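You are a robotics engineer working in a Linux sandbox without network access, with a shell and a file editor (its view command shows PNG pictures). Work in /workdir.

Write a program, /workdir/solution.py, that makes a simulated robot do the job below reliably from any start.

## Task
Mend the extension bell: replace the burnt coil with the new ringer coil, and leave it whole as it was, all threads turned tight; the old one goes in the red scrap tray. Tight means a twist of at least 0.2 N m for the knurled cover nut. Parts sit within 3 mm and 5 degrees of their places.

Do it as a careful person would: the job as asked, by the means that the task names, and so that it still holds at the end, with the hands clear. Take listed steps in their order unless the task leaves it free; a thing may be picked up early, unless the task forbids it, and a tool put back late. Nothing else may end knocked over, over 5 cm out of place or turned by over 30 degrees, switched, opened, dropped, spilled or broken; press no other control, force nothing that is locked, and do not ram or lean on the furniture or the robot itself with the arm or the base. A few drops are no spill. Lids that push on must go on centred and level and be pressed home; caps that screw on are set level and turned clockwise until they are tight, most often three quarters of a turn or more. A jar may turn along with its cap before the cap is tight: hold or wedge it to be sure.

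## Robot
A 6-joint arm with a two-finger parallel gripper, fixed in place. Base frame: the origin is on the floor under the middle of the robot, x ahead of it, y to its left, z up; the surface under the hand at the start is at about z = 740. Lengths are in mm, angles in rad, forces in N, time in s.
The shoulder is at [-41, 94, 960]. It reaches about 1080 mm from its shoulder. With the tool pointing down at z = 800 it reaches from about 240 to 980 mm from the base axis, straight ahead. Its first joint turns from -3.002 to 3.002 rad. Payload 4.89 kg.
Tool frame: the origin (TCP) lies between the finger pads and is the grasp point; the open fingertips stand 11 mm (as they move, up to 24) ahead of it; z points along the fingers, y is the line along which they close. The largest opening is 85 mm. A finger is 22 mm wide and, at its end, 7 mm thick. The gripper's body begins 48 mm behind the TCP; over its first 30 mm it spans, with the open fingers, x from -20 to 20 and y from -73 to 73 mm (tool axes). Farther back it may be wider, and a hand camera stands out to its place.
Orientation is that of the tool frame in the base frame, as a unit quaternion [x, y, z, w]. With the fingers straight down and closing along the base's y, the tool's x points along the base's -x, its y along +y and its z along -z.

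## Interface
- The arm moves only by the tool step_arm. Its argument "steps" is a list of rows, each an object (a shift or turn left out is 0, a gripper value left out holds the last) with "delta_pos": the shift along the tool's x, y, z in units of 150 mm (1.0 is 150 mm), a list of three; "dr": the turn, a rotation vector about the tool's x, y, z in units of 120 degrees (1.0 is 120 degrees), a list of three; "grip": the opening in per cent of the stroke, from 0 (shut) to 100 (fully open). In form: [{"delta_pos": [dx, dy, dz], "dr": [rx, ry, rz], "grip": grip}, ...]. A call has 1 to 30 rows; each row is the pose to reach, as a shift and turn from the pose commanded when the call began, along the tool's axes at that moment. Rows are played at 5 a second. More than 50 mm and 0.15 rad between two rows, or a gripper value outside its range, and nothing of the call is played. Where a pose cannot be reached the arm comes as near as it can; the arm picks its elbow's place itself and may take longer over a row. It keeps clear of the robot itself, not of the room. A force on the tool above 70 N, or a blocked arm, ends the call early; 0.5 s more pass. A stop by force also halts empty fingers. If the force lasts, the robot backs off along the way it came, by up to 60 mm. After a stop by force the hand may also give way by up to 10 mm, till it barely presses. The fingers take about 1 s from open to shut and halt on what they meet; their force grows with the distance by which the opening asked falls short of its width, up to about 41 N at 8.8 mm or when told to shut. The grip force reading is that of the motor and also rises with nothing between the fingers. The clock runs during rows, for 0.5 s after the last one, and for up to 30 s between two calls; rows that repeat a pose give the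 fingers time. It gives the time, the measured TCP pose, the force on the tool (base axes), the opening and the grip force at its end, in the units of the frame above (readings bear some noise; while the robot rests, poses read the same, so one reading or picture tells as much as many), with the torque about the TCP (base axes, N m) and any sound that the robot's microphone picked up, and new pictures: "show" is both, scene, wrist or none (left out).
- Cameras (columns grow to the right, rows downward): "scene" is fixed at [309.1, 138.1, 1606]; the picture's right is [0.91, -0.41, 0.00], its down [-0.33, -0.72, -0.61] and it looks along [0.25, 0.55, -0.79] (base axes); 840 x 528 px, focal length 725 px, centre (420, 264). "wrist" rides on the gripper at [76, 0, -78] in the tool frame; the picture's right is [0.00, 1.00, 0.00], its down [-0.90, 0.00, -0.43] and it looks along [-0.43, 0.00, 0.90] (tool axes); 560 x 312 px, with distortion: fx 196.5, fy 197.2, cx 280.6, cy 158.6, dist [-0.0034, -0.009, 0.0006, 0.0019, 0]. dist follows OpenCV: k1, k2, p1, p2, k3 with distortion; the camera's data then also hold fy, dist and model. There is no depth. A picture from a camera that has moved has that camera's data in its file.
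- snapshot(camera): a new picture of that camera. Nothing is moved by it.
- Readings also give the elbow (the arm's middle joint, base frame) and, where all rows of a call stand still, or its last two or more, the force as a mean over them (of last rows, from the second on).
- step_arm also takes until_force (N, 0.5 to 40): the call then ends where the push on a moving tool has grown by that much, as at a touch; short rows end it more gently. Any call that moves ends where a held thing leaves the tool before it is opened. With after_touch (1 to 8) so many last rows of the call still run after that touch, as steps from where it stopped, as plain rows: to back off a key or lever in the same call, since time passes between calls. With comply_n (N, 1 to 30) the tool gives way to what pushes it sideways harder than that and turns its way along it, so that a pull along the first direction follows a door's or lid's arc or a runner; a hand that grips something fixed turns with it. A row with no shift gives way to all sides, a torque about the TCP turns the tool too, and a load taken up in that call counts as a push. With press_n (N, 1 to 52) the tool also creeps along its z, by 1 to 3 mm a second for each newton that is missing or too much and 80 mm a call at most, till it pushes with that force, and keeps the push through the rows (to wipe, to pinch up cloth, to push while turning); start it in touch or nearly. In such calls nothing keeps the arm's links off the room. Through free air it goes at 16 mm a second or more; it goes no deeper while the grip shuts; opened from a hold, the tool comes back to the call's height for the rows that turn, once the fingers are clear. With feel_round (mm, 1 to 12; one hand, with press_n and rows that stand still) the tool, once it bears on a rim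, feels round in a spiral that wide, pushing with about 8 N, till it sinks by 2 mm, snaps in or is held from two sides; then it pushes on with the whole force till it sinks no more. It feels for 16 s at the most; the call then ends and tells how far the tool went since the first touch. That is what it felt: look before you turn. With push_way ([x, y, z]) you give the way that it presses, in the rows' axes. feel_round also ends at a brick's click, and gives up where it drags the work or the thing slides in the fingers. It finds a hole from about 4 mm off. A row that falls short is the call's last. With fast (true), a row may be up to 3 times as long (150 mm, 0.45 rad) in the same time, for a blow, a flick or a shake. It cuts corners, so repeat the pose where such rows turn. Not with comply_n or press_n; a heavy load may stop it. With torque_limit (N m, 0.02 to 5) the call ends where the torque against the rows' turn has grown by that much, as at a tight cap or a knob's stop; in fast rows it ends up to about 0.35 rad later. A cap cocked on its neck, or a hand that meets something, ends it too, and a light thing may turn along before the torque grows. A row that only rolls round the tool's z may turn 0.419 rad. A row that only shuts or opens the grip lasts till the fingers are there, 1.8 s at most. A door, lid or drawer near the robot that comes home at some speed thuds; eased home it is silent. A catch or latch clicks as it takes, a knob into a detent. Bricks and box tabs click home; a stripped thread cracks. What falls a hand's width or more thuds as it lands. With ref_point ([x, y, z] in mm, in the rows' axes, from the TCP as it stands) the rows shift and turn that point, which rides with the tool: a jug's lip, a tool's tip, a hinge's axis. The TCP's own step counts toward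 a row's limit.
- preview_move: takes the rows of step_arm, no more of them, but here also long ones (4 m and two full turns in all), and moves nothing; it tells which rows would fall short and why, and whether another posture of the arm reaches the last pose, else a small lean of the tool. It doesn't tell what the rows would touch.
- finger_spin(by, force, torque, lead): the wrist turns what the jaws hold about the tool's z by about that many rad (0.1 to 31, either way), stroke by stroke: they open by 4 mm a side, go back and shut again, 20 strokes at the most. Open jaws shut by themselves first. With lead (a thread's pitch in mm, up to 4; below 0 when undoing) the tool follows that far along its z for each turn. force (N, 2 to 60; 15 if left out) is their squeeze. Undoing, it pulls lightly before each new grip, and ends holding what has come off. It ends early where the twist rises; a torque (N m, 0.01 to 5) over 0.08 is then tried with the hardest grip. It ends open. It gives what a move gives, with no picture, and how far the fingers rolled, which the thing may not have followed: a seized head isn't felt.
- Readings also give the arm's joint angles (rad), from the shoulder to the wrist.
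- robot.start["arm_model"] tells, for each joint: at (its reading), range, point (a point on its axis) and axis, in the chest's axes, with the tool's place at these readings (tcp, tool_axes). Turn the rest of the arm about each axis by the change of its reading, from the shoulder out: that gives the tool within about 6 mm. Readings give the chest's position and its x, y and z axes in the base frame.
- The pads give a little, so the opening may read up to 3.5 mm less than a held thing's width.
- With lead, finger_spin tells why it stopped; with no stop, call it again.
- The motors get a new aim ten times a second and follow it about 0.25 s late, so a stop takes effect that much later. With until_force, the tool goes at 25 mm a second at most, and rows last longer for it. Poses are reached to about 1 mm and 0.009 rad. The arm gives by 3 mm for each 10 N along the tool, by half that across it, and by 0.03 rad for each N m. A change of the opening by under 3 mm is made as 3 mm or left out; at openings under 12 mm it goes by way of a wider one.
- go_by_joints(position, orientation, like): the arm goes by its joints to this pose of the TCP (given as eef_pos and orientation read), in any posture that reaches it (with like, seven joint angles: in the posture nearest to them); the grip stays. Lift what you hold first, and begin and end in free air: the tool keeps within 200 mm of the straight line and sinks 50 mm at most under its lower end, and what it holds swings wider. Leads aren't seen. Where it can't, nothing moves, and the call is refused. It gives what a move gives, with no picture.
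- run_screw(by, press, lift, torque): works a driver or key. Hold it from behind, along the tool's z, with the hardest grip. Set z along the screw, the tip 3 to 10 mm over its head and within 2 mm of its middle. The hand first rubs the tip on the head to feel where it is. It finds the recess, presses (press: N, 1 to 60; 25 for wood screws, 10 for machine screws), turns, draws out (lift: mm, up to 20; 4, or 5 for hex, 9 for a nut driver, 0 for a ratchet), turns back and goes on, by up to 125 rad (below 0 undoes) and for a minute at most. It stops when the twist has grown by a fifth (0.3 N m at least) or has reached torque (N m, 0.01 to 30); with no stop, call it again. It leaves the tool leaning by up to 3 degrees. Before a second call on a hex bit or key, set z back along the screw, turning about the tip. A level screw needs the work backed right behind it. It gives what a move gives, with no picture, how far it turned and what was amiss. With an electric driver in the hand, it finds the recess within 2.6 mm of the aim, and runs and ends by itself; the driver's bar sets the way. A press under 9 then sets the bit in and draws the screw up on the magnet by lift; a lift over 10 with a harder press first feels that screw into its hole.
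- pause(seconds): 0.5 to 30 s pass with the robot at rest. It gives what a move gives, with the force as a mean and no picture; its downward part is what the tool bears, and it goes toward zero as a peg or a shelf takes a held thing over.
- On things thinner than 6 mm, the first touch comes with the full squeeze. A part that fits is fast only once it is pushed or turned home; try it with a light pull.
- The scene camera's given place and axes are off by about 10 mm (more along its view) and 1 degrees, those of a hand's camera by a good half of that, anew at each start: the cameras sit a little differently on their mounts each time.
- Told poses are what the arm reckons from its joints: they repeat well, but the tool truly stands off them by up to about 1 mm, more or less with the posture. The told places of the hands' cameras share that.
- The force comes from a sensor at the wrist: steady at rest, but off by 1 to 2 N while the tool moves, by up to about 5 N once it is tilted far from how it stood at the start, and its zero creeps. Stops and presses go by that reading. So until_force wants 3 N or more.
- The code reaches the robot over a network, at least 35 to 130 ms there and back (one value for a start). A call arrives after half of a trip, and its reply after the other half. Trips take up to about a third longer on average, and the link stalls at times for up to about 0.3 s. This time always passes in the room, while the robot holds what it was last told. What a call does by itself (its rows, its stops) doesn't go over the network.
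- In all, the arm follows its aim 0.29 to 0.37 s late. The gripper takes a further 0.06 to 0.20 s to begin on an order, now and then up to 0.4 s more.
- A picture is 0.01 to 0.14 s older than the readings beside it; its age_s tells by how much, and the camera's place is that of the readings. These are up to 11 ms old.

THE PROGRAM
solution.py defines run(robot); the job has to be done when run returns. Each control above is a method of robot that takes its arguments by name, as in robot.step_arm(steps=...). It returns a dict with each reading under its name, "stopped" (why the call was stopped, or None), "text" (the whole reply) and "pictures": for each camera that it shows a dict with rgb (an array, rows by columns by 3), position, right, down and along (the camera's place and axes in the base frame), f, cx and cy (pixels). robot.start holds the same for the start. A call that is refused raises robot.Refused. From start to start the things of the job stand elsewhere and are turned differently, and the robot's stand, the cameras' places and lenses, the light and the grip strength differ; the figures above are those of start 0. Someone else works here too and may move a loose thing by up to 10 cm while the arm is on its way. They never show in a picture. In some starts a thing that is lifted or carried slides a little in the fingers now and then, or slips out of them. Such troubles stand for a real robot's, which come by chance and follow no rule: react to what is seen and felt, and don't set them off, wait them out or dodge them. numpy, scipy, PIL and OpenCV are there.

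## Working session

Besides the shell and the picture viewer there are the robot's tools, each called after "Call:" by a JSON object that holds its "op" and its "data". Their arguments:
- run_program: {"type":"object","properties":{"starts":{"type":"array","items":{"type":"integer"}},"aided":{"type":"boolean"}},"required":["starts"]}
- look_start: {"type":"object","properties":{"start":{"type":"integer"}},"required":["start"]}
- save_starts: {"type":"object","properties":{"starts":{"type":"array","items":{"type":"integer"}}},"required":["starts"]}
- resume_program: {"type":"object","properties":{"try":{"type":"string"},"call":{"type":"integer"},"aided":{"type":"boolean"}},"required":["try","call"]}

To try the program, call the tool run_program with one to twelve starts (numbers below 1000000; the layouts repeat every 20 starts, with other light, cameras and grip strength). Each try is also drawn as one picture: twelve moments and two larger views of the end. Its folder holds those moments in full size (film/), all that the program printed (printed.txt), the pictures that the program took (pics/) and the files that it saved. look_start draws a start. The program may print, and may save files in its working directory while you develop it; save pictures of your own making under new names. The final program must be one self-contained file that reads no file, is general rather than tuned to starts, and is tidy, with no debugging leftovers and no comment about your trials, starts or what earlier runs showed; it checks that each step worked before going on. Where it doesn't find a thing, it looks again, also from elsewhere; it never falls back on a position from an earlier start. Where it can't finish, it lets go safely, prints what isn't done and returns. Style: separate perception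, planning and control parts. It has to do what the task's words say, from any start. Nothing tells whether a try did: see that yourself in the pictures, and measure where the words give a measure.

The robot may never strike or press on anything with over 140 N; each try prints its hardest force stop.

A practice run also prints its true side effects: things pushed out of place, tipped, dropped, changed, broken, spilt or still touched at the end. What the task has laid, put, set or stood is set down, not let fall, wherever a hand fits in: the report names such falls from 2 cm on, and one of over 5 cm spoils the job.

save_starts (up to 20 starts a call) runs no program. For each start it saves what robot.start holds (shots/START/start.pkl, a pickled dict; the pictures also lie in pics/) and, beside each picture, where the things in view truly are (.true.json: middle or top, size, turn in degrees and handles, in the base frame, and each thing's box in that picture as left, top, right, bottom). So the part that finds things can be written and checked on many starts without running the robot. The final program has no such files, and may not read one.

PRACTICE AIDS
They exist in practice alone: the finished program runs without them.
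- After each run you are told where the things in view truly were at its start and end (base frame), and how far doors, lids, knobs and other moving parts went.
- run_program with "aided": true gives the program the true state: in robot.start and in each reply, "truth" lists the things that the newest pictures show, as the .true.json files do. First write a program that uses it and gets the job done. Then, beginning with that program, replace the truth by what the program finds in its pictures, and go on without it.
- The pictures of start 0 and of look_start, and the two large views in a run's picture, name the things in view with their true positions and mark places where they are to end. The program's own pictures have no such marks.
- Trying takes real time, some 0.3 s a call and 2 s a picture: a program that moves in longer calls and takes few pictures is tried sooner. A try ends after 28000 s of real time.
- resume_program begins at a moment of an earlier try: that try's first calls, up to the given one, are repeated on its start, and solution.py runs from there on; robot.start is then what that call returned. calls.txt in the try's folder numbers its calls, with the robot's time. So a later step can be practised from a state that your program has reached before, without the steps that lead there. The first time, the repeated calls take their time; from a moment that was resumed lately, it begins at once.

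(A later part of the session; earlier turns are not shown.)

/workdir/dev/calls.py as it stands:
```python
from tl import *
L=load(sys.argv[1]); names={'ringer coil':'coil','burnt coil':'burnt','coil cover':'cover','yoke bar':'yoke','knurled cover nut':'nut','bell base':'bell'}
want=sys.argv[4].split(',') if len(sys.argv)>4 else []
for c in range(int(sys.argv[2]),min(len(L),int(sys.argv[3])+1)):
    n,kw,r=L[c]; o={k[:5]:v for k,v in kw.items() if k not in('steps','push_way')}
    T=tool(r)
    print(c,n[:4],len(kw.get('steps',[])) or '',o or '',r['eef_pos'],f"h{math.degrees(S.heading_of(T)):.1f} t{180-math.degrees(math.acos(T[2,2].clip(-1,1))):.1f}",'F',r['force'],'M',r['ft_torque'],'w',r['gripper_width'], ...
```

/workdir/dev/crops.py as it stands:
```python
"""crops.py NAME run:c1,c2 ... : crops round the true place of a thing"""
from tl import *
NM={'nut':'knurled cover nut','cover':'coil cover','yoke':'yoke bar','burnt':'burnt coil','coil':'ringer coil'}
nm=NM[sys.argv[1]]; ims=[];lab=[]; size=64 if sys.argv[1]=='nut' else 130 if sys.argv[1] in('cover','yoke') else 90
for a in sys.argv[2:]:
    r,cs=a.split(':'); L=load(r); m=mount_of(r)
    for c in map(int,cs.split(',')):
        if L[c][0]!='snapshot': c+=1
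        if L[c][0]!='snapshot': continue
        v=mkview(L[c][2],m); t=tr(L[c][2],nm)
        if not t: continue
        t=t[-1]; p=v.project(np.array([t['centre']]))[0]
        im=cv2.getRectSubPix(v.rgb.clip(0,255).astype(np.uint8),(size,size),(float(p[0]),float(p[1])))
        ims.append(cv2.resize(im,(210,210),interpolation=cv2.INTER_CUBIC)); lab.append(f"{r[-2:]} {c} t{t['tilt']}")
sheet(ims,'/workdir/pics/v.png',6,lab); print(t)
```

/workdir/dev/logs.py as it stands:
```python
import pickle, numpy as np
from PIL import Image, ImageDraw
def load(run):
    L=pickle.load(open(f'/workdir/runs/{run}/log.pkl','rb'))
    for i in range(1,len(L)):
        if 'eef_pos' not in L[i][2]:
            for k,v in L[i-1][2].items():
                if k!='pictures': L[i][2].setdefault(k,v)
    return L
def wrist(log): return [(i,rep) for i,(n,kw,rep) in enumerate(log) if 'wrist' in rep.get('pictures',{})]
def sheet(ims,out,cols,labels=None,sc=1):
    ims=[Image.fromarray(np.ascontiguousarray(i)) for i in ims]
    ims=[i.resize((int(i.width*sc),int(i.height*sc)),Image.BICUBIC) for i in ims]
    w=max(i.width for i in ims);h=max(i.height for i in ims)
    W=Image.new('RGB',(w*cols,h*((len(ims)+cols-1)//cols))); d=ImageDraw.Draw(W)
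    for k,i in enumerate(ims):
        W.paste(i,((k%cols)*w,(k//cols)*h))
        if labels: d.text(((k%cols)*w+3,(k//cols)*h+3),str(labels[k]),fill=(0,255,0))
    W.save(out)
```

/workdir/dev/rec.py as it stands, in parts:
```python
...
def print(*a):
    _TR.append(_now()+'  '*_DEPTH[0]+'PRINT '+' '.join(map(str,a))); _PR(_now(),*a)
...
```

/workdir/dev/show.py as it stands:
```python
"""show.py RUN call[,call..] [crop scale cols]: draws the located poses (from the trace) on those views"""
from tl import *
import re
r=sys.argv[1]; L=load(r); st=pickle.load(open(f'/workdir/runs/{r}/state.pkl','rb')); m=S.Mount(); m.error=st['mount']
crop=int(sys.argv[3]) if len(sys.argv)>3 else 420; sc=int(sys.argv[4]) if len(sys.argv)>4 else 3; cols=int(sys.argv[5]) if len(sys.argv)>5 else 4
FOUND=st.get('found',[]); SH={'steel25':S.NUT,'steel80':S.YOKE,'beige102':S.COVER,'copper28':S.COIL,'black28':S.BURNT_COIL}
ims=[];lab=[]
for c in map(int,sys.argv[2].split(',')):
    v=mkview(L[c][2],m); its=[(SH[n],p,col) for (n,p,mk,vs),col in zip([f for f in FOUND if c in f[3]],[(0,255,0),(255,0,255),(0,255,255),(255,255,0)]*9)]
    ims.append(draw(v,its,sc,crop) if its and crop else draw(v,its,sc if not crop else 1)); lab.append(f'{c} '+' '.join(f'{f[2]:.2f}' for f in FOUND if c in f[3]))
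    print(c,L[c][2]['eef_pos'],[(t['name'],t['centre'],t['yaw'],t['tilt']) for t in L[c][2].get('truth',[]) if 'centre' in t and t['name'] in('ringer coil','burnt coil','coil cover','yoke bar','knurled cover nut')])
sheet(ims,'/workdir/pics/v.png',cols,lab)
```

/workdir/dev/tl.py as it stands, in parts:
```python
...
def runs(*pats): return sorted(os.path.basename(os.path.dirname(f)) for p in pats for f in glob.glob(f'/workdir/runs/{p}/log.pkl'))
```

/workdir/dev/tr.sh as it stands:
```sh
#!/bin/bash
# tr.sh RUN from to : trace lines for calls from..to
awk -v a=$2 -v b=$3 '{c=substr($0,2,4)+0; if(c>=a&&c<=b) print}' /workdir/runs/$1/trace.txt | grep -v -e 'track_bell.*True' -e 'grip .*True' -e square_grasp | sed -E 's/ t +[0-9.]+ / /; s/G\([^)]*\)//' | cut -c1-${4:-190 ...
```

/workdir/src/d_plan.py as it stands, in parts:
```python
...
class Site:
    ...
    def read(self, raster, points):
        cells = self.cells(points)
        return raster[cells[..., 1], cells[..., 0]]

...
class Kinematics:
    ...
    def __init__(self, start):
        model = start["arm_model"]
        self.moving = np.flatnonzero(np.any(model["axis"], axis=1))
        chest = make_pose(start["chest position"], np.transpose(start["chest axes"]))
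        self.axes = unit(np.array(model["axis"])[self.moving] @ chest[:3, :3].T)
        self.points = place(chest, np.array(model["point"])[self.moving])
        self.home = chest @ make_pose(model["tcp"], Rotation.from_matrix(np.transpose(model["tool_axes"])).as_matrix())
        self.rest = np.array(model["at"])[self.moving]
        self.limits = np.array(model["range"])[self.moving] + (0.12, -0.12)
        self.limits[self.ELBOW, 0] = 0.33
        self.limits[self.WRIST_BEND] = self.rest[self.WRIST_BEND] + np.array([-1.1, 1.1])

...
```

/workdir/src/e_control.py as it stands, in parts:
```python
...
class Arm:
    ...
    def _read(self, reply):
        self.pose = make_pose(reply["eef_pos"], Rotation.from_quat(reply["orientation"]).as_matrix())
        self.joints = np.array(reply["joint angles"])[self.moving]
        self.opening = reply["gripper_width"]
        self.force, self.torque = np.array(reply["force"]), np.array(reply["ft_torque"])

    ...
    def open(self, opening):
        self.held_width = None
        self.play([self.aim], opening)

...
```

Call:
{"op": "run_program", "data": {"starts": [0,4,14,15,16,17,18,19], "aided": true}}

```text
start 0: the program ran to its end; ended at 848 s after 346 calls; force stops 0; side effects: none; picture: runs/019_start0/film.png
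truly, at the start (base frame, mm): bell base middle [584.0, 681.0, 777.0], turned -130.0 degrees; ringer coil middle [405.0, 729.0, 756.0], turned 148.0 degrees; coil cover middle [552.0, 707.0, 777.0], turned -130.0 degrees; knurled cover nut middle [552.0, 707.0, 810.0], turned -130.0 degrees; red scrap tray top [635.0, 435.0, 744.0], turned -93.0 degrees
truly, at the end (base frame, mm): bell base middle [584.0, 681.0, 777.0], turned -130.0 degrees; ringer coil middle [570.0, 728.0, 772.0], turned -130.0 degrees; ringer coil middle [535.0, 687.0, 772.0], turned 146.0 degrees; yoke bar middle [558.0, 650.0, 762.0], turned -142.0 degrees; coil cover middle [359.0, 636.0, 764.0], turned -130.0 degrees; knurled cover nut middle [459.0, 606.0, 748.0], turned 162.0 degrees; burnt coil middle [636.0, 434.0, 760.0], turned -129.0 degrees; red scrap tray top [635.0, 435.0, 744.0], turned -93.0 degrees; bell leaflet middle [863.0, 638.0, 873.0], turned -91.0 degrees; scrap tray middle [635.0, 435.0, 752.0], turned -93.0 degrees
c 345 t 839.3  Stopped: a step failed time after time. Not done: fit the yoke, fit the cover, screw the nut tight.

start 4: the program ran to its end; ended at 1409 s after 638 calls; force stops 0; side effects: none; picture: runs/019_start4/film.png
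truly, at the start (base frame, mm): bell base middle [714.0, 485.0, 777.0], turned -75.0 degrees; ringer coil middle [653.0, 706.0, 756.0], turned 83.0 degrees; coil cover middle [675.0, 474.0, 777.0], turned -75.0 degrees; knurled cover nut middle [675.0, 474.0, 810.0], turned -75.0 degrees; red scrap tray top [735.0, 285.0, 744.0], turned -93.0 degrees; case cover middle [685.0, 20.0, 778.0], turned -88.0 degrees; scrap tray middle [735.0, 285.0, 752.0], turned -93.0 degrees
truly, at the end (base frame, mm): bell base middle [714.0, 485.0, 777.0], turned -75.0 degrees; coil cover middle [675.0, 474.0, 777.0], turned -75.0 degrees; knurled cover nut middle [719.0, 441.0, 766.0], turned -70.0 degrees; burnt coil middle [735.0, 284.0, 760.0], turned -75.0 degrees; red scrap tray top [735.0, 285.0, 744.0], turned -93.0 degrees; bell leaflet middle [947.0, 486.0, 873.0], turned -91.0 degrees; scrap tray middle [735.0, 285.0, 752.0], turned -93.0 degrees; case cover middle [685.0, 20.0, 778.0], turned -88.0 degrees
c 637 t1402.1  Stopped: a step failed time after time. Not done: screw the nut tight.

start 14: the program ran to its end; ended at 781 s after 405 calls; force stops 0; side effects: none; picture: runs/019_start14/film.png
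truly, at the start (base frame, mm): bell base middle [521.0, 458.0, 777.0], turned -125.0 degrees; ringer coil middle [362.0, 663.0, 756.0], turned -30.0 degrees; coil cover middle [487.0, 482.0, 777.0], turned -125.0 degrees; knurled cover nut middle [487.0, 482.0, 810.0], turned -125.0 degrees; red scrap tray top [635.0, 235.0, 744.0], turned -93.0 degrees
truly, at the end (base frame, mm): bell base middle [521.0, 458.0, 777.0], turned -125.0 degrees; coil cover middle [487.0, 482.0, 777.0], turned -125.0 degrees; knurled cover nut middle [487.0, 482.0, 810.0], turned -136.0 degrees; burnt coil middle [630.0, 236.0, 758.0], turned 85.0 degrees; red scrap tray top [635.0, 235.0, 744.0], turned -93.0 degrees; bell leaflet middle [806.0, 544.0, 873.0], turned -75.0 degrees; scrap tray middle [635.0, 235.0, 752.0], turned -93.0 degrees
c 404 t 776.5  The bell is mended.

start 15: the program ran to its end; ended at 227 s after 132 calls; force stops 0; side effects: none; picture: runs/019_start15/film.png
truly, at the start (base frame, mm): bell base middle [508.0, 223.0, 777.0], turned -86.0 degrees; ringer coil middle [491.0, 495.0, 756.0], turned 146.0 degrees; coil cover middle [467.0, 220.0, 777.0], turned -86.0 degrees; knurled cover nut middle [467.0, 220.0, 810.0], turned -86.0 degrees; red scrap tray top [735.0, 135.0, 744.0], turned -93.0 degrees; case cover middle [685.0, -130.0, 778.0], turned -88.0 degrees; distribution case middle [680.0, -385.0, 789.0], turned -90.0 degrees; scrap tray middle [735.0, 135.0, 752.0], turned -93.0 degrees
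truly, at the end (base frame, mm): 
c 126 t 220.0  Stopped: a step failed time after time. Not done: take off the nut, take off the cover, take off the yoke, scrap the burnt coil, fit the new coil, fit the yoke, fit the cover, screw the nut tight.
c 127 t 221.1  Setting down: the arm did not get there.
c 128 t 222.2  Setting down: the arm did not get there.
c 129 t 223.3  Setting down: the arm did not get there.
c 132 t 227.3  The hand could not be withdrawn: the arm did not get there.

start 16: the program ran to its end; ended at 836 s after 421 calls; force stops 0; side effects: none; picture: runs/019_start16/film.png
truly, at the start (base frame, mm): bell base middle [567.0, 500.0, 777.0], turned -130.0 degrees; ringer coil middle [669.0, 705.0, 756.0], turned -23.0 degrees; coil cover middle [535.0, 527.0, 777.0], turned -130.0 degrees; knurled cover nut middle [535.0, 527.0, 810.0], turned -130.0 degrees; red scrap tray top [635.0, 285.0, 744.0], turned -93.0 degrees; scrap tray middle [635.0, 285.0, 752.0], turned -93.0 degrees
truly, at the end (base frame, mm): bell base middle [566.0, 500.0, 777.0], turned -130.0 degrees; coil cover middle [535.0, 527.0, 777.0], turned -130.0 degrees; knurled cover nut middle [535.0, 527.0, 810.0], turned -152.0 degrees; burnt coil middle [666.0, 303.0, 758.0], turned 178.0 degrees; red scrap tray top [635.0, 284.0, 744.0], turned -93.0 degrees; scrap tray middle [635.0, 284.0, 752.0], turned -93.0 degrees; bell leaflet middle [847.0, 614.0, 873.0], turned -82.0 degrees
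c 420 t 831.5  The bell is mended.

start 17: the program ran to its end; ended at 1299 s after 634 calls; force stops 0; side effects: none; picture: runs/019_start17/film.png
truly, at the start (base frame, mm): bell base middle [420.0, 705.0, 777.0], turned -81.0 degrees; ringer coil middle [555.0, 622.0, 756.0], turned 39.0 degrees; coil cover middle [379.0, 699.0, 777.0], turned -81.0 degrees; knurled cover nut middle [379.0, 699.0, 810.0], turned -81.0 degrees; red scrap tray top [635.0, 435.0, 744.0], turned -93.0 degrees; case cover middle [585.0, 170.0, 778.0], turned -88.0 degrees; scrap tray middle [635.0, 435.0, 752.0], turned -93.0 degrees
truly, at the end (base frame, mm): bell base middle [420.0, 705.0, 777.0], turned -81.0 degrees; coil cover middle [380.0, 699.0, 777.0], turned -81.0 degrees; knurled cover nut middle [379.0, 699.0, 810.0], turned 141.0 degrees; burnt coil middle [634.0, 434.0, 760.0], turned -81.0 degrees; red scrap tray top [635.0, 435.0, 744.0], turned -93.0 degrees; scrap tray middle [635.0, 435.0, 752.0], turned -93.0 degrees
c 633 t1294.0  The bell is mended.

start 18: the program ran to its end; ended at 1117 s after 455 calls; force stops 0; side effects: none; picture: runs/019_start18/film.png
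truly, at the start (base frame, mm): bell base middle [630.0, -29.0, 777.0], turned -48.0 degrees; ringer coil middle [641.0, 202.0, 756.0], turned -1.0 degrees; coil cover middle [600.0, -57.0, 777.0], turned -48.0 degrees; knurled cover nut middle [600.0, -57.0, 810.0], turned -48.0 degrees; red scrap tray top [685.0, -315.0, 744.0], turned -93.0 degrees; case cover middle [635.0, -580.0, 778.0], turned -88.0 degrees; scrap tray middle [685.0, -315.0, 752.0], turned -93.0 degrees
truly, at the end (base frame, mm): bell base middle [630.0, -29.0, 777.0], turned -48.0 degrees; ringer coil middle [582.0, -36.0, 772.0], turned -48.0 degrees; ringer coil middle [618.0, -77.0, 772.0], turned -57.0 degrees; yoke bar middle [577.0, -104.0, 744.0], turned -47.0 degrees; coil cover middle [446.0, -74.0, 764.0], turned -48.0 degrees; knurled cover nut middle [534.0, -114.0, 748.0], turned -123.0 degrees; burnt coil middle [684.0, -314.0, 760.0], turned -48.0 degrees; red scrap tray top [685.0, -315.0, 744.0], turned -93.0 degrees; scrap tray middle [685.0, -315.0, 752.0], turned -93.0 degrees; bell leaflet middle [879.0, 39.0, 873.0], turned -93.0 degrees
c 454 t1114.0  Stopped: a step failed time after time. Not done: fit the yoke, fit the cover, screw the nut tight.

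start 19: the program ran to its end; ended at 734 s after 376 calls; force stops 0; side effects: none; picture: runs/019_start19/film.png
truly, at the start (base frame, mm): bell base middle [509.0, -278.0, 777.0], turned -38.0 degrees; ringer coil middle [615.0, -15.0, 756.0], turned -2.0 degrees; coil cover middle [484.0, -311.0, 777.0], turned -38.0 degrees; knurled cover nut middle [484.0, -311.0, 810.0], turned -38.0 degrees; red scrap tray top [785.0, -415.0, 744.0], turned -93.0 degrees
truly, at the end (base frame, mm): bell base middle [509.0, -279.0, 777.0], turned -38.0 degrees; coil cover middle [484.0, -311.0, 777.0], turned -38.0 degrees; knurled cover nut middle [484.0, -311.0, 810.0], turned 77.0 degrees; burnt coil middle [785.0, -415.0, 760.0], turned -38.0 degrees; red scrap tray top [785.0, -415.0, 744.0], turned -93.0 degrees; scrap tray middle [785.0, -415.0, 752.0], turned -93.0 degrees
c 375 t 729.4  The bell is mended.
```

```bash
cd /workdir/dev && export OMP_NUM_THREADS=1 OPENBLAS_NUM_THREADS=1 && for s in 0 4 15 18; do python3 story.py "019_start$s" | grep -E "^==|DROP" | tail -2 | cut -c1-750; echo; done; python3 story.py '019_start17' | cut -c1-900
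```

```text
166 DROP yoke bar -> t16 b[99,-5,16]; 172 seen t16.3>,0.87 e1 t16 b[99,-5,16]; 
188 DROP yoke bar -> t90 b[35,1,22]; 195 seen t89.9>,0.72 e4 t90 b[35,1,22]; 201 drag; 213 seen t90.0>,0.72 e1 t90 b[41,0,22]; 219 drag; 219 !there is no way to take yoke bar where it lies.; 225 seen t90.0>,0.68 e1 t90 b[41,0,22]; 231 drag; 231 !there is no way to take yoke bar where it lies.; 237 seen t90.0>,0.67 e1 t90 b[41,0,22]; 243 drag; 243 !there is no way to take yoke bar where it lies.; 249 seen t90.0>,0.67 e3 t90 b[41,0,22]; 255 drag; 255 !there is no way to take yoke bar where it lies.; 261 seen t53.2>,0.67 e9 t90 b[41,0,22]; 267 drag; 267 !there is no way to take yoke bar where it lies.; 273 seen t90.0>,0.67 e1 t90 b[41,0,22]; 279 drag; 279 !there is no way to take yoke bar where it lies.; 285 seen t90.0>,0.67 e1 t90 b[41,0,22];

302 DROP yoke bar -> t0 b[-76,-136,4]; 309 seen t0.0>,0.93 e1 t0 b[-76,-136,4]; 347 !cover nut is not where it was.; 353 seen t0.0>,0.83 e1 t0 b[67,-175,8]; 
368 DROP cover nut -> t180 b[21,-119,8]; 375 seen t1.2>,0.82 e3 t180 b[21,-119,8]; 414 !fingers missed nut.; 421 seen t90.0>,0.76 e1 t90 b[25,2,26]; 427 drag; 427 !there is no way to take cover nut where it lies.; 433 seen t82.8>,0.74 e2 t90 b[25,2,26]; 439 drag; 451 seen t90.0>,0.71 e1 t90 b[21,2,26]; 457 drag; 457 !there is no way to take cover nut where it lies.; 463 seen t90.0>,0.66 e1 t90 b[21,2,26]; 469 drag; 469 !there is no way to take cover nut where it lies.; 475 seen t90.0>,0.63 e1 t90 b[21,2,26]; 481 seen t84.8>,0.66 e2 t90 b[21,2,26]; 487 drag; 499 seen t90.0>,0.72 e1 t90 b[30,-1,26]; 505 drag; 505 !there is no way to take cover nut where it lies.; 511 seen t90.0>,0.71 e1 t90 b[30,-1,26]; 517 drag; 517 !there is no way to take 

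== 019_start15
96 DROP cover nut -> t180 b[17,-163,8]; 102 seen t180.0>,0.83 e0 t180 b[17,-163,8]; 108 regrasp  (G(w26 o42 c0.37 t35 ),t125,; 116 !arm did not get there.; 126 Stopped: a step failed time after time. Not done: take off nut,take off cov; 127 Setting down: arm did not get there.; 132 The hand could not be withdrawn: arm did not get there.; 

181 DROP yoke bar -> t0 b[53,-113,4]; 187 seen t0.0>,0.93 e1 t0 b[53,-113,4]; 228 !new coil is not where it was.; 234 seen t0.0>,0.87 e1 t0 b[-124,127,16]; 
263 DROP yoke bar -> t0 b[21,-90,4]; 270 seen t0.0>,0.90 e1 t0 b[21,-90,4]; 276 drag; 276 !there is no way to take yoke bar where it lies.; 282 seen t0.0>,0.86 e1 t0 b[21,-90,4]; 288 drag; 288 !there is no way to take yoke bar where it lies.; 294 seen t0.0>,0.82 e1 t0 b[21,-90,4]; 300 drag; 300 !there is no way to take yoke bar where it lies.; 306 seen t0.0>,0.78 e1 t0 b[21,-90,4]; 312 drag; 312 !there is no way to take yoke bar where it lies.; 318 seen t0.0>,0.74 e1 t0 b[21,-90,4]; 324 drag; 324 !there is no way to take yoke bar where it lies.; 330 seen t0.0>,0.70 e1 t0 b[21,-90,4]; 336 drag; 336 !there is no way to take yoke bar where it lies.; 342 seen t0.0>,0.66 e1 t0 b[21,-90,4]; 348 drag; 348 !there is no way to take yoke bar where it

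== 019_start17

121 DROP yoke bar -> t90 b[11,-112,9]; 128 seen t90.0>,0.63 e1 t90 b[11,-112,9]; 134 seen t69.0>,0.69 e3 t90 b[11,-112,9]; 140 regrasp  (G(w80 o85 c3.29 t102 ),t168,; 157 seen t90.0>,0.70 e1 t90 b[234,-158,9]; 163 regrasp  (G(w9 o25 c0.00 t90 ),t131,; 181 seen t90.0>,0.71 e1 t90 b[275,-155,9]; 187 regrasp  (G(w9 o25 c0.00 t90 ),t131,; 204 seen t90.0>,0.67 e2 t90 b[275,-165,9]; 210 regrasp  (G(w9 o25 c0.00 t90 ),t131,; 227 seen t90.0>,0.71 e2 t90 b[274,-162,9]; 233 regrasp  (G(w9 o25 c0.00 t90 ),t131,; 250 seen t90.0>,0.68 e2 t90 b[274,-166,9]; 256 regrasp  (G(w9 o25 c0.00 t90 ),t131,; 267 !yoke bar could not be righted.; 274 seen t90.0>,0.75 e1 t90 b[278,-157,9]; 280 regrasp  (G(w9 o25 c0.00 t90 ),t131,; 297 seen t90.0>,0.75 e2 t90 b[273,-163,9]; 303 regrasp  (G(w9 o25 c0.00 t90 ),t131,; 320 seen t90.0>,0.70 e2 t90 b[273,-163,9]; 326 regrasp  (G(w9 o25 c0.00 t90 ),t131,; 343 seen t90.0>,
461 DROP new coil -> t0 b[-25,-41,32] | t180 b[156,29,16]; 467 seen t0.0>,0.84 e1 t180 b[156,29,16]; 
483 DROP new coil -> t0 b[-25,-41,32] | t180 b[28,-42,32]; 489 seen t1.2>,0.80 e1 t180 b[28,-42,32]; 
534 DROP cover nut -> t0 b[1,-41,76]; 540 seen t5.0>,0.70 e2 t0 b[1,-41,76]; 633 The nut is tight at 0.36 N m.; 633 The bell is mended.; 
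```

```bash
cd /workdir/dev && export OMP_NUM_THREADS=1 OPENBLAS_NUM_THREADS=1 && ./tr.sh 019_start15 108 119 150 | grep -v locate; python3 - <<'E'
from tl import *
L=load('019_start15')
for c in (114,115,116,117,118,130,131,132):
    print(c,L[c][0],len(L[c][1].get('steps',[])),np.round(L[c][2]['eef_pos']),np.round(L[c][2]['joint angles'],2),L[c][2]['stopped'],'|',L[c][2]['text'][:260].replace('\n',' ') if c in(116,117,132) else '')
print(L[0][2]['arm_model']['range'])
E
./tr.sh 019_start4 375 381 170 | grep -E "seek|right_way|settled|locate"; python3 crops.py nut 019_start4:371,373,375,377,379,381
```

```text
c 108         seek steel25 (v104,v106,v108) -> (<346.4 196.2 748.3 h-8.1 t175.1>,0.83) [2.0s]
c 108         settled steel25 <346.4 196.2 748.3 h-8.1 t175.1> (v104,v106,v108) 740.00 -> <345.9 196.4 748.0 h-8.1 t180.0>
c 108         right_way_up steel25 <345.9 196.4 748.0 h-8.1 t180.0> (v104,v106,v108,v98,v100,v102) -> <345.9 196.4 748.0 h-8.1 t180.0>
c 108     _take_or_improve  cover nut True !! Trouble the arm did not get there
c 108       regrasp  cover nut -> (,<451.9 -8.2 763.5 h119.4 t125.0>,[ 0.82  0.   -0.57]) [1.8s]
c 108       _grasp  cover nut 
c 109         confirm  cover nut -> <345.7 196.4 748.0 h-8.1 t180.0>
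c 111         feel  <339.7 200.0 767.1 h149.4 t145.0> 5 -> False
c 114       _lift 
c 114         feel  <339.9 199.8 775.1 h149.4 t145.1> 12 -> False
c 115       _set_down  <451.9 -8.2 763.5 h119.4 t125.0> !! Trouble the arm did not get there
c 116 PRINT Trouble: the arm did not get there.
c 116 recover  !! Trouble the arm did not get there
c 116   park  !! Trouble the arm did not get there
c 116     _set_down  <380.0 179.5 763.5 h82.3 t125.0> 0.00 !! Trouble the arm did not get there
c 117 PRINT Trouble: the arm did not get there.
c 117 recover  !! Trouble the arm did not get there
c 117   park  !! Trouble the arm did not get there
c 117     _set_down  <380.0 179.5 763.5 h82.3 t125.0> 0.00 !! Trouble the arm did not get there
c 118 PRINT Trouble: the arm did not get there.
c 118 recover  !! Trouble the arm did not get there
c 118   park  !! Trouble the arm did not get there
c 118     _set_down  <380.0 179.5 763.5 h82.3 t125.0> 0.00 !! Trouble the arm did not get there
c 119 PRINT Trouble: the arm did not get there.
c 119 recover  !! Trouble the arm did not get there
c 119   park  !! Trouble the arm did not get there
c 119     _set_down  <380.0 179.5 763.5 h82.3 t125.0> 0.00 !! Trouble the arm did not get there
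114 step_arm 1 [340. 200. 767.] [0.59 0.52 0.   2.68 3.49 2.11 1.04] None | 
115 step_arm 3 [340. 200. 775.] [0.59 0.48 0.   2.68 3.45 2.11 1.04] None | 
116 step_arm 19 [360. 161. 780.] [0.2  0.31 0.   2.77 3.42 1.72 0.8 ] None | t: 209.1 eef_pos: [360.3, 160.9, 779.9] orientation: [0.306, 0.935, 0.017, 0.181] force: [0.2, -1.1, -0.4] ft_torque: [0.15, -0.01, 0.05] gripper_width: 25.6 grasp_force: 48.7 joint angles: [0.197, 0.312, 0.0, 2.773, 3.424, 1.716, 0.805] elbow: [186.9, 32.0, 1
117 step_arm 19 [360. 161. 780.] [0.2  0.31 0.   2.77 3.42 1.72 0.8 ] None | t: 210.2 eef_pos: [360.4, 161.0, 780.0] orientation: [0.306, 0.935, 0.017, 0.181] force: [0.3, -1.0, -0.5] ft_torque: [0.13, 0.01, 0.05] gripper_width: 25.6 grasp_force: 49.4 joint angles: [0.197, 0.312, 0.0, 2.773, 3.424, 1.717, 0.805] elbow: [186.9, 32.9, 13
118 step_arm 19 [360. 161. 780.] [0.2  0.31 0.   2.77 3.42 1.72 0.8 ] None | 
130 step_arm 14 [361. 161. 771.] [0.2  0.37 0.   2.77 3.48 1.72 0.8 ] stopped in row 5: the force on the tool changed by as much as was asked; the commanded pose now lies on the row's line, as far along as the tool got | 
131 step_arm 1 [361. 161. 771.] [0.2  0.37 0.   2.77 3.48 1.72 0.8 ] None | 
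132 step_arm 3 [361. 161. 771.] [0.2  0.37 0.   2.77 3.48 1.72 0.8 ] None | t: 227.3 eef_pos: [360.6, 161.0, 771.0] orientation: [0.306, 0.935, 0.017, 0.181] force: [0.1, -1.9, -0.2] ft_torque: [0.26, -0.03, 0.11] gripper_width: 42.4 grasp_force: 0.0 joint angles: [0.199, 0.372, 0.0, 2.773, 3.484, 1.717, 0.805] elbow: [210.3, 37.1, 13
[[-2.96706, 2.96706], [-1.65806, 1.95477], [0.0, 0.0], [0.03491, 2.86234], [-1.15192, 4.76475], [-2.96706, 2.96706], [-3.05433, 3.05433]]
c 375       seek steel25 (v371,v373,v375) -> (<605.7 431.8 746.3 h-3.0 t12.0>,0.85) [5.7s]
c 381         seek steel25 (v377,v379,v381) -> (<604.0 431.4 745.2 h5.2 t1.2>,0.82) [1.9s]
c 381         settled steel25 <604.0 431.4 745.2 h5.2 t1.2> (v377,v379,v381) 740.00 -> <604.0 431.4 745.2 h5.2 t1.2>
c 381           locate steel25 <604.0 431.4 748.0 h5.2 t0.0> (v377,v379,v381) -> (<603.7 431.4 748.0 h5.2 t0.0>,0.75)
c 381         right_way_up steel25 <604.0 431.4 745.2 h5.2 t1.2> (v377,v379,v381,v371,v373,v375) -> <604.0 431.4 745.2 h5.2 t1.2>
{'name': 'knurled cover nut', 'centre': [604.0, 432.0, 748.0], 'size': [26.0, 26.0, 16.0], 'yaw': -65.0, 'tilt': 180, 'foot_top_z': [740.0, 756.0]}
```

View /workdir/pics/v.png

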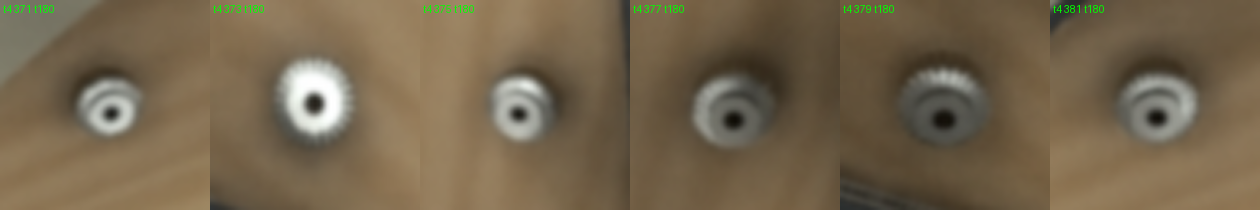

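```bash
cd /workdir/dev && export OMP_NUM_THREADS=1 OPENBLAS_NUM_THREADS=1 && ./tr.sh 019_start17 210 228 150 | grep -vE "locate|seek|settled|right_way"; python3 calls.py 019_start17 211 223 yoke | cut -c1-180; python3 story.py 019_start17 343 460 | cut -c1-600; python3 show.py 019_start17 212,215,223,225 2>&1 | tail -0
```

```text
c 210     _take_or_improve  yoke bar True -> False
c 210       regrasp  yoke bar -> (,<324.1 412.3 771.2 h-87.0 t131.9>,[-0.    0.74 -0.67])
c 210       _grasp  yoke bar 
c 211         confirm  yoke bar -> <300.9 410.6 749.0 h-87.1 t90.0>
c 213         feel  <300.9 410.6 775.3 h-87.1 t180.0> 5 -> False
c 216       _lift 
c 216         feel  <301.0 410.4 783.6 h-87.2 t179.9> 12 -> False
c 217       _set_down  <324.1 412.3 771.2 h-87.0 t131.9>
c 218         feel  <324.1 412.3 771.2 h-87.0 t131.9> -> False
c 219         _release  -> yoke bar
c 221     hunt  yoke bar
c 227       _look_closely  yoke bar <303.7 411.7 748.6 h94.5 t87.6> (v223,v225,v227) -> (<303.7 411.5 749.0 h-85.5 t90.0>,0.71)
211 step 12  [300.2, 410.8, 820.0] h-86.8 t0.2 F [0.7, -0.1, 0.7] M [0.03, 0.04, 0.02] w 24.6   
212 snap  {'camer': 'wrist'} [300.2, 410.8, 820.0] h-86.8 t0.2 F [0.7, -0.1, 0.7] M [0.03, 0.04, 0.02] w 24.6   [('yoke', [300.0, 409.0, 749.0], -87.0, 90)]
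213 step 2  [301.0, 410.0, 809.3] h-86.8 t0.2 F [0.1, -0.2, 0.2] M [0.01, -0.04, 0.03] w 24.6   
214 step 12 {'until': 5} [301.2, 410.1, 775.4] h-87.3 t0.1 F [0.6, 0.0, 0.5] M [-0.01, 0.04, 0.0] w 24.6   
215 snap  {'camer': 'wrist'} [301.2, 410.1, 775.4] h-87.3 t0.1 F [0.6, 0.0, 0.5] M [-0.01, 0.04, 0.0] w 24.6   [('yoke', [300.0, 409.0, 749.0], -87.0, 90)]
216 step 1  [301.2, 410.1, 775.5] h-87.3 t0.2 F [0.7, 0.1, 0.8] M [-0.02, 0.01, 0.0] w 9.0   
217 step 3 {'until': 12} [300.8, 410.0, 783.4] h-87.3 t0.1 F [0.6, 0.7, -0.7] M [-0.09, 0.05, 0.0] w 9.0   
218 step 8  [323.8, 412.8, 785.8] h-87.0 t48.0 F [2.3, -1.7, 0.6] M [0.17, 0.02, -0.15] w 9.0   
219 step 5 {'until': 4.0} [323.7, 412.8, 771.1] h-87.0 t48.0 F [2.4, -1.9, 1.3] M [0.2, -0.04, -0.16] w 9.0   
220 step 1  [324.2, 412.0, 771.2] h-87.0 t47.9 F [2.2, -1.7, 1.8] M [0.17, -0.01, -0.13] w 25.7   
221 step 3  [357.8, 414.9, 801.4] h-87.0 t47.9 F [2.2, -1.6, 1.4] M [0.15, 0.01, -0.13] w 25.7   
222 step 19  [304.0, 413.3, 894.6] h-6.0 t0.4 F [1.0, 0.0, 0.1] M [-0.01, 0.09, 0.01] w 85.0   
223 snap  {'camer': 'wrist'} [304.0, 413.3, 894.6] h-6.0 t0.4 F [1.0, 0.0, 0.1] M [-0.01, 0.09, 0.01] w 85.0   [('yoke', [303.0, 410.0, 749.0], -85.0, 90)]
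== 019_start17
343 seen t90.0>,0.69 e1 t90 b[272,-165,9]; 349 regrasp  (G(w9 o25 c0.00 t90 ),t131,; 366 seen t90.0>,0.75 e1 t90 b[275,-160,9]; 372 regrasp  (G(w9 o25 c0.00 t90 ),t131,; 389 seen t90.0>,0.70 e2 t90 b[273,-163,9]; 395 regrasp  (G(w9 o25 c0.00 t90 ),t131,; 406 !yoke bar could not be righted.; 413 seen t0.0>,0.91 e2 t180 b[273,-164,4]; 
```

View /workdir/pics/v.png

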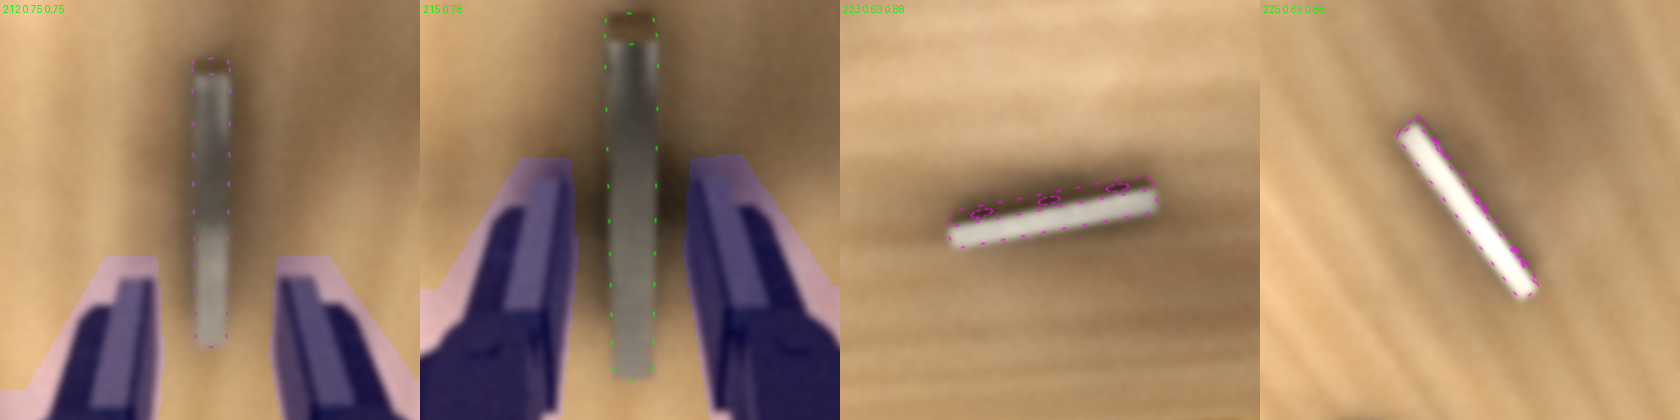

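```bash
cd /workdir/dev && export OMP_NUM_THREADS=1 OPENBLAS_NUM_THREADS=1 && head -3 ../runs/019_start0/calls.txt | cut -c1-150; cat > t28.py <<'E'
from tl import *
import re
for r in runs('018_*','019_*'):
    T=open(f'/workdir/runs/{r}/trace.txt').read().split('\n'); L=None
    for i,l in enumerate(T):
        m=re.match(r'c *(\d+).*dragging +(.*) -> .*\[(.*)\]\)',l)
        if m:
            L=L or load(r); c=int(m[1]); k=next((k for k in range(c,c+6) if L[k][1].get('until_force')==8),None)
            if k: print(r[1:3],r[9:],c,m[2],np.array(m[3].split(),float)[:2].round(),'F',L[k-1][2]['force'],'->',L[k][2]['force'],'moved',(np.array(L[k][2]['eef_pos'])-L[k-1][2]['eef_pos']).round(),bool(L[k][2]['stopped']))
E
python3 t28.py
```

```text
1 0.1 s snapshot
2 0.4 s snapshot
3 6.4 s step_arm
18 10 121 coil cover [17. 11.] F [-0.1, 0.9, 2.1] -> [-0.9, -0.8, 3.0] moved [16. 11. -0.] False
18 10 170 yoke bar [-20.   4.] F [-0.5, -1.2, 2.5] -> [1.1, -1.1, 2.3] moved [-19.   4.  -0.] False
18 10 226 burnt coil [-17. -11.] F [-0.5, -0.8, 2.6] -> [1.0, -0.9, 2.6] moved [-16. -11.   0.] False
18 11 109 cover nut [-4. 20.] F [0.5, 1.2, 3.1] -> [1.1, -0.9, 2.5] moved [-4. 19.  0.] False
18 11 185 new coil [-4. 20.] F [0.4, 1.3, 2.7] -> [0.8, -0.5, 1.9] moved [-4. 20.  0.] False
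18 11 305 coil cover [20.  4.] F [0.1, 2.1, 2.8] -> [0.1, 0.9, 2.0] moved [ 4.  1. -0.] True
18 12 108 cover nut [-4. 20.] F [0.1, -0.3, 3.2] -> [0.6, -1.6, 2.6] moved [-4. 19. -0.] False
18 12 250 new coil [20.  4.] F [0.5, -1.2, 2.7] -> [-2.4, -0.8, 3.9] moved [20.  4.  0.] False
18 12 327 yoke bar [20.  4.] F [0.0, -1.2, 2.7] -> [-1.8, -0.6, 2.9] moved [20.  3. -0.] False
18 12 452 coil cover [ 4. 20.] F [-0.4, -1.1, 2.9] -> [0.5, 0.0, 2.6] moved [ 0.  2. -0.] True
18 13 109 cover nut [-20.   4.] F [0.1, -1.2, 2.9] -> [2.1, -1.5, 3.4] moved [-19.   4.   0.] False
18 13 160 coil cover [  4. -20.] F [0.3, -0.6, 3.1] -> [0.1, 0.0, 2.6] moved [  3. -17.   0.] True
18 13 280 burnt coil [17. 11.] F [-0.4, -0.6, 2.9] -> [-0.9, 1.6, 3.8] moved [16. 11.  0.] False
18 13 410 yoke bar [11. 17.] F [0.4, -1.0, 3.3] -> [-0.1, -2.4, 3.8] moved [11. 16. -0.] False
18 13 468 yoke bar [-34.   7.] F [0.4, -0.6, 2.9] -> [2.1, -0.6, 3.4] moved [-34.   6.   0.] False
19 0 201 yoke bar [-42. -28.] F [1.1, 2.8, 1.6] -> [-0.2, 0.7, -0.6] moved [-41. -28.  -1.] False
19 0 327 yoke bar [-49. -10.] F [-0.1, -0.1, 0.8] -> [0.6, -0.3, -1.4] moved [-50. -10.  -1.] False
19 4 439 cover nut [-4. 20.] F [-0.6, -1.0, 2.7] -> [-0.8, 0.1, 3.8] moved [-3. 12.  0.] True
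19 4 487 cover nut [ 10. -49.] F [0.1, 0.0, 3.2] -> [0.0, -0.5, 0.9] moved [  9. -49.  -1.] False
19 4 577 cover nut [ 11. -17.] F [-0.2, -0.8, 3.7] -> [0.2, -1.0, 3.6] moved [  8. -13.   0.] True
19 4 619 cover nut [ 10. -49.] F [-0.7, -0.7, 3.2] -> [-0.5, -0.3, 0.9] moved [  9. -49.  -2.] False
```

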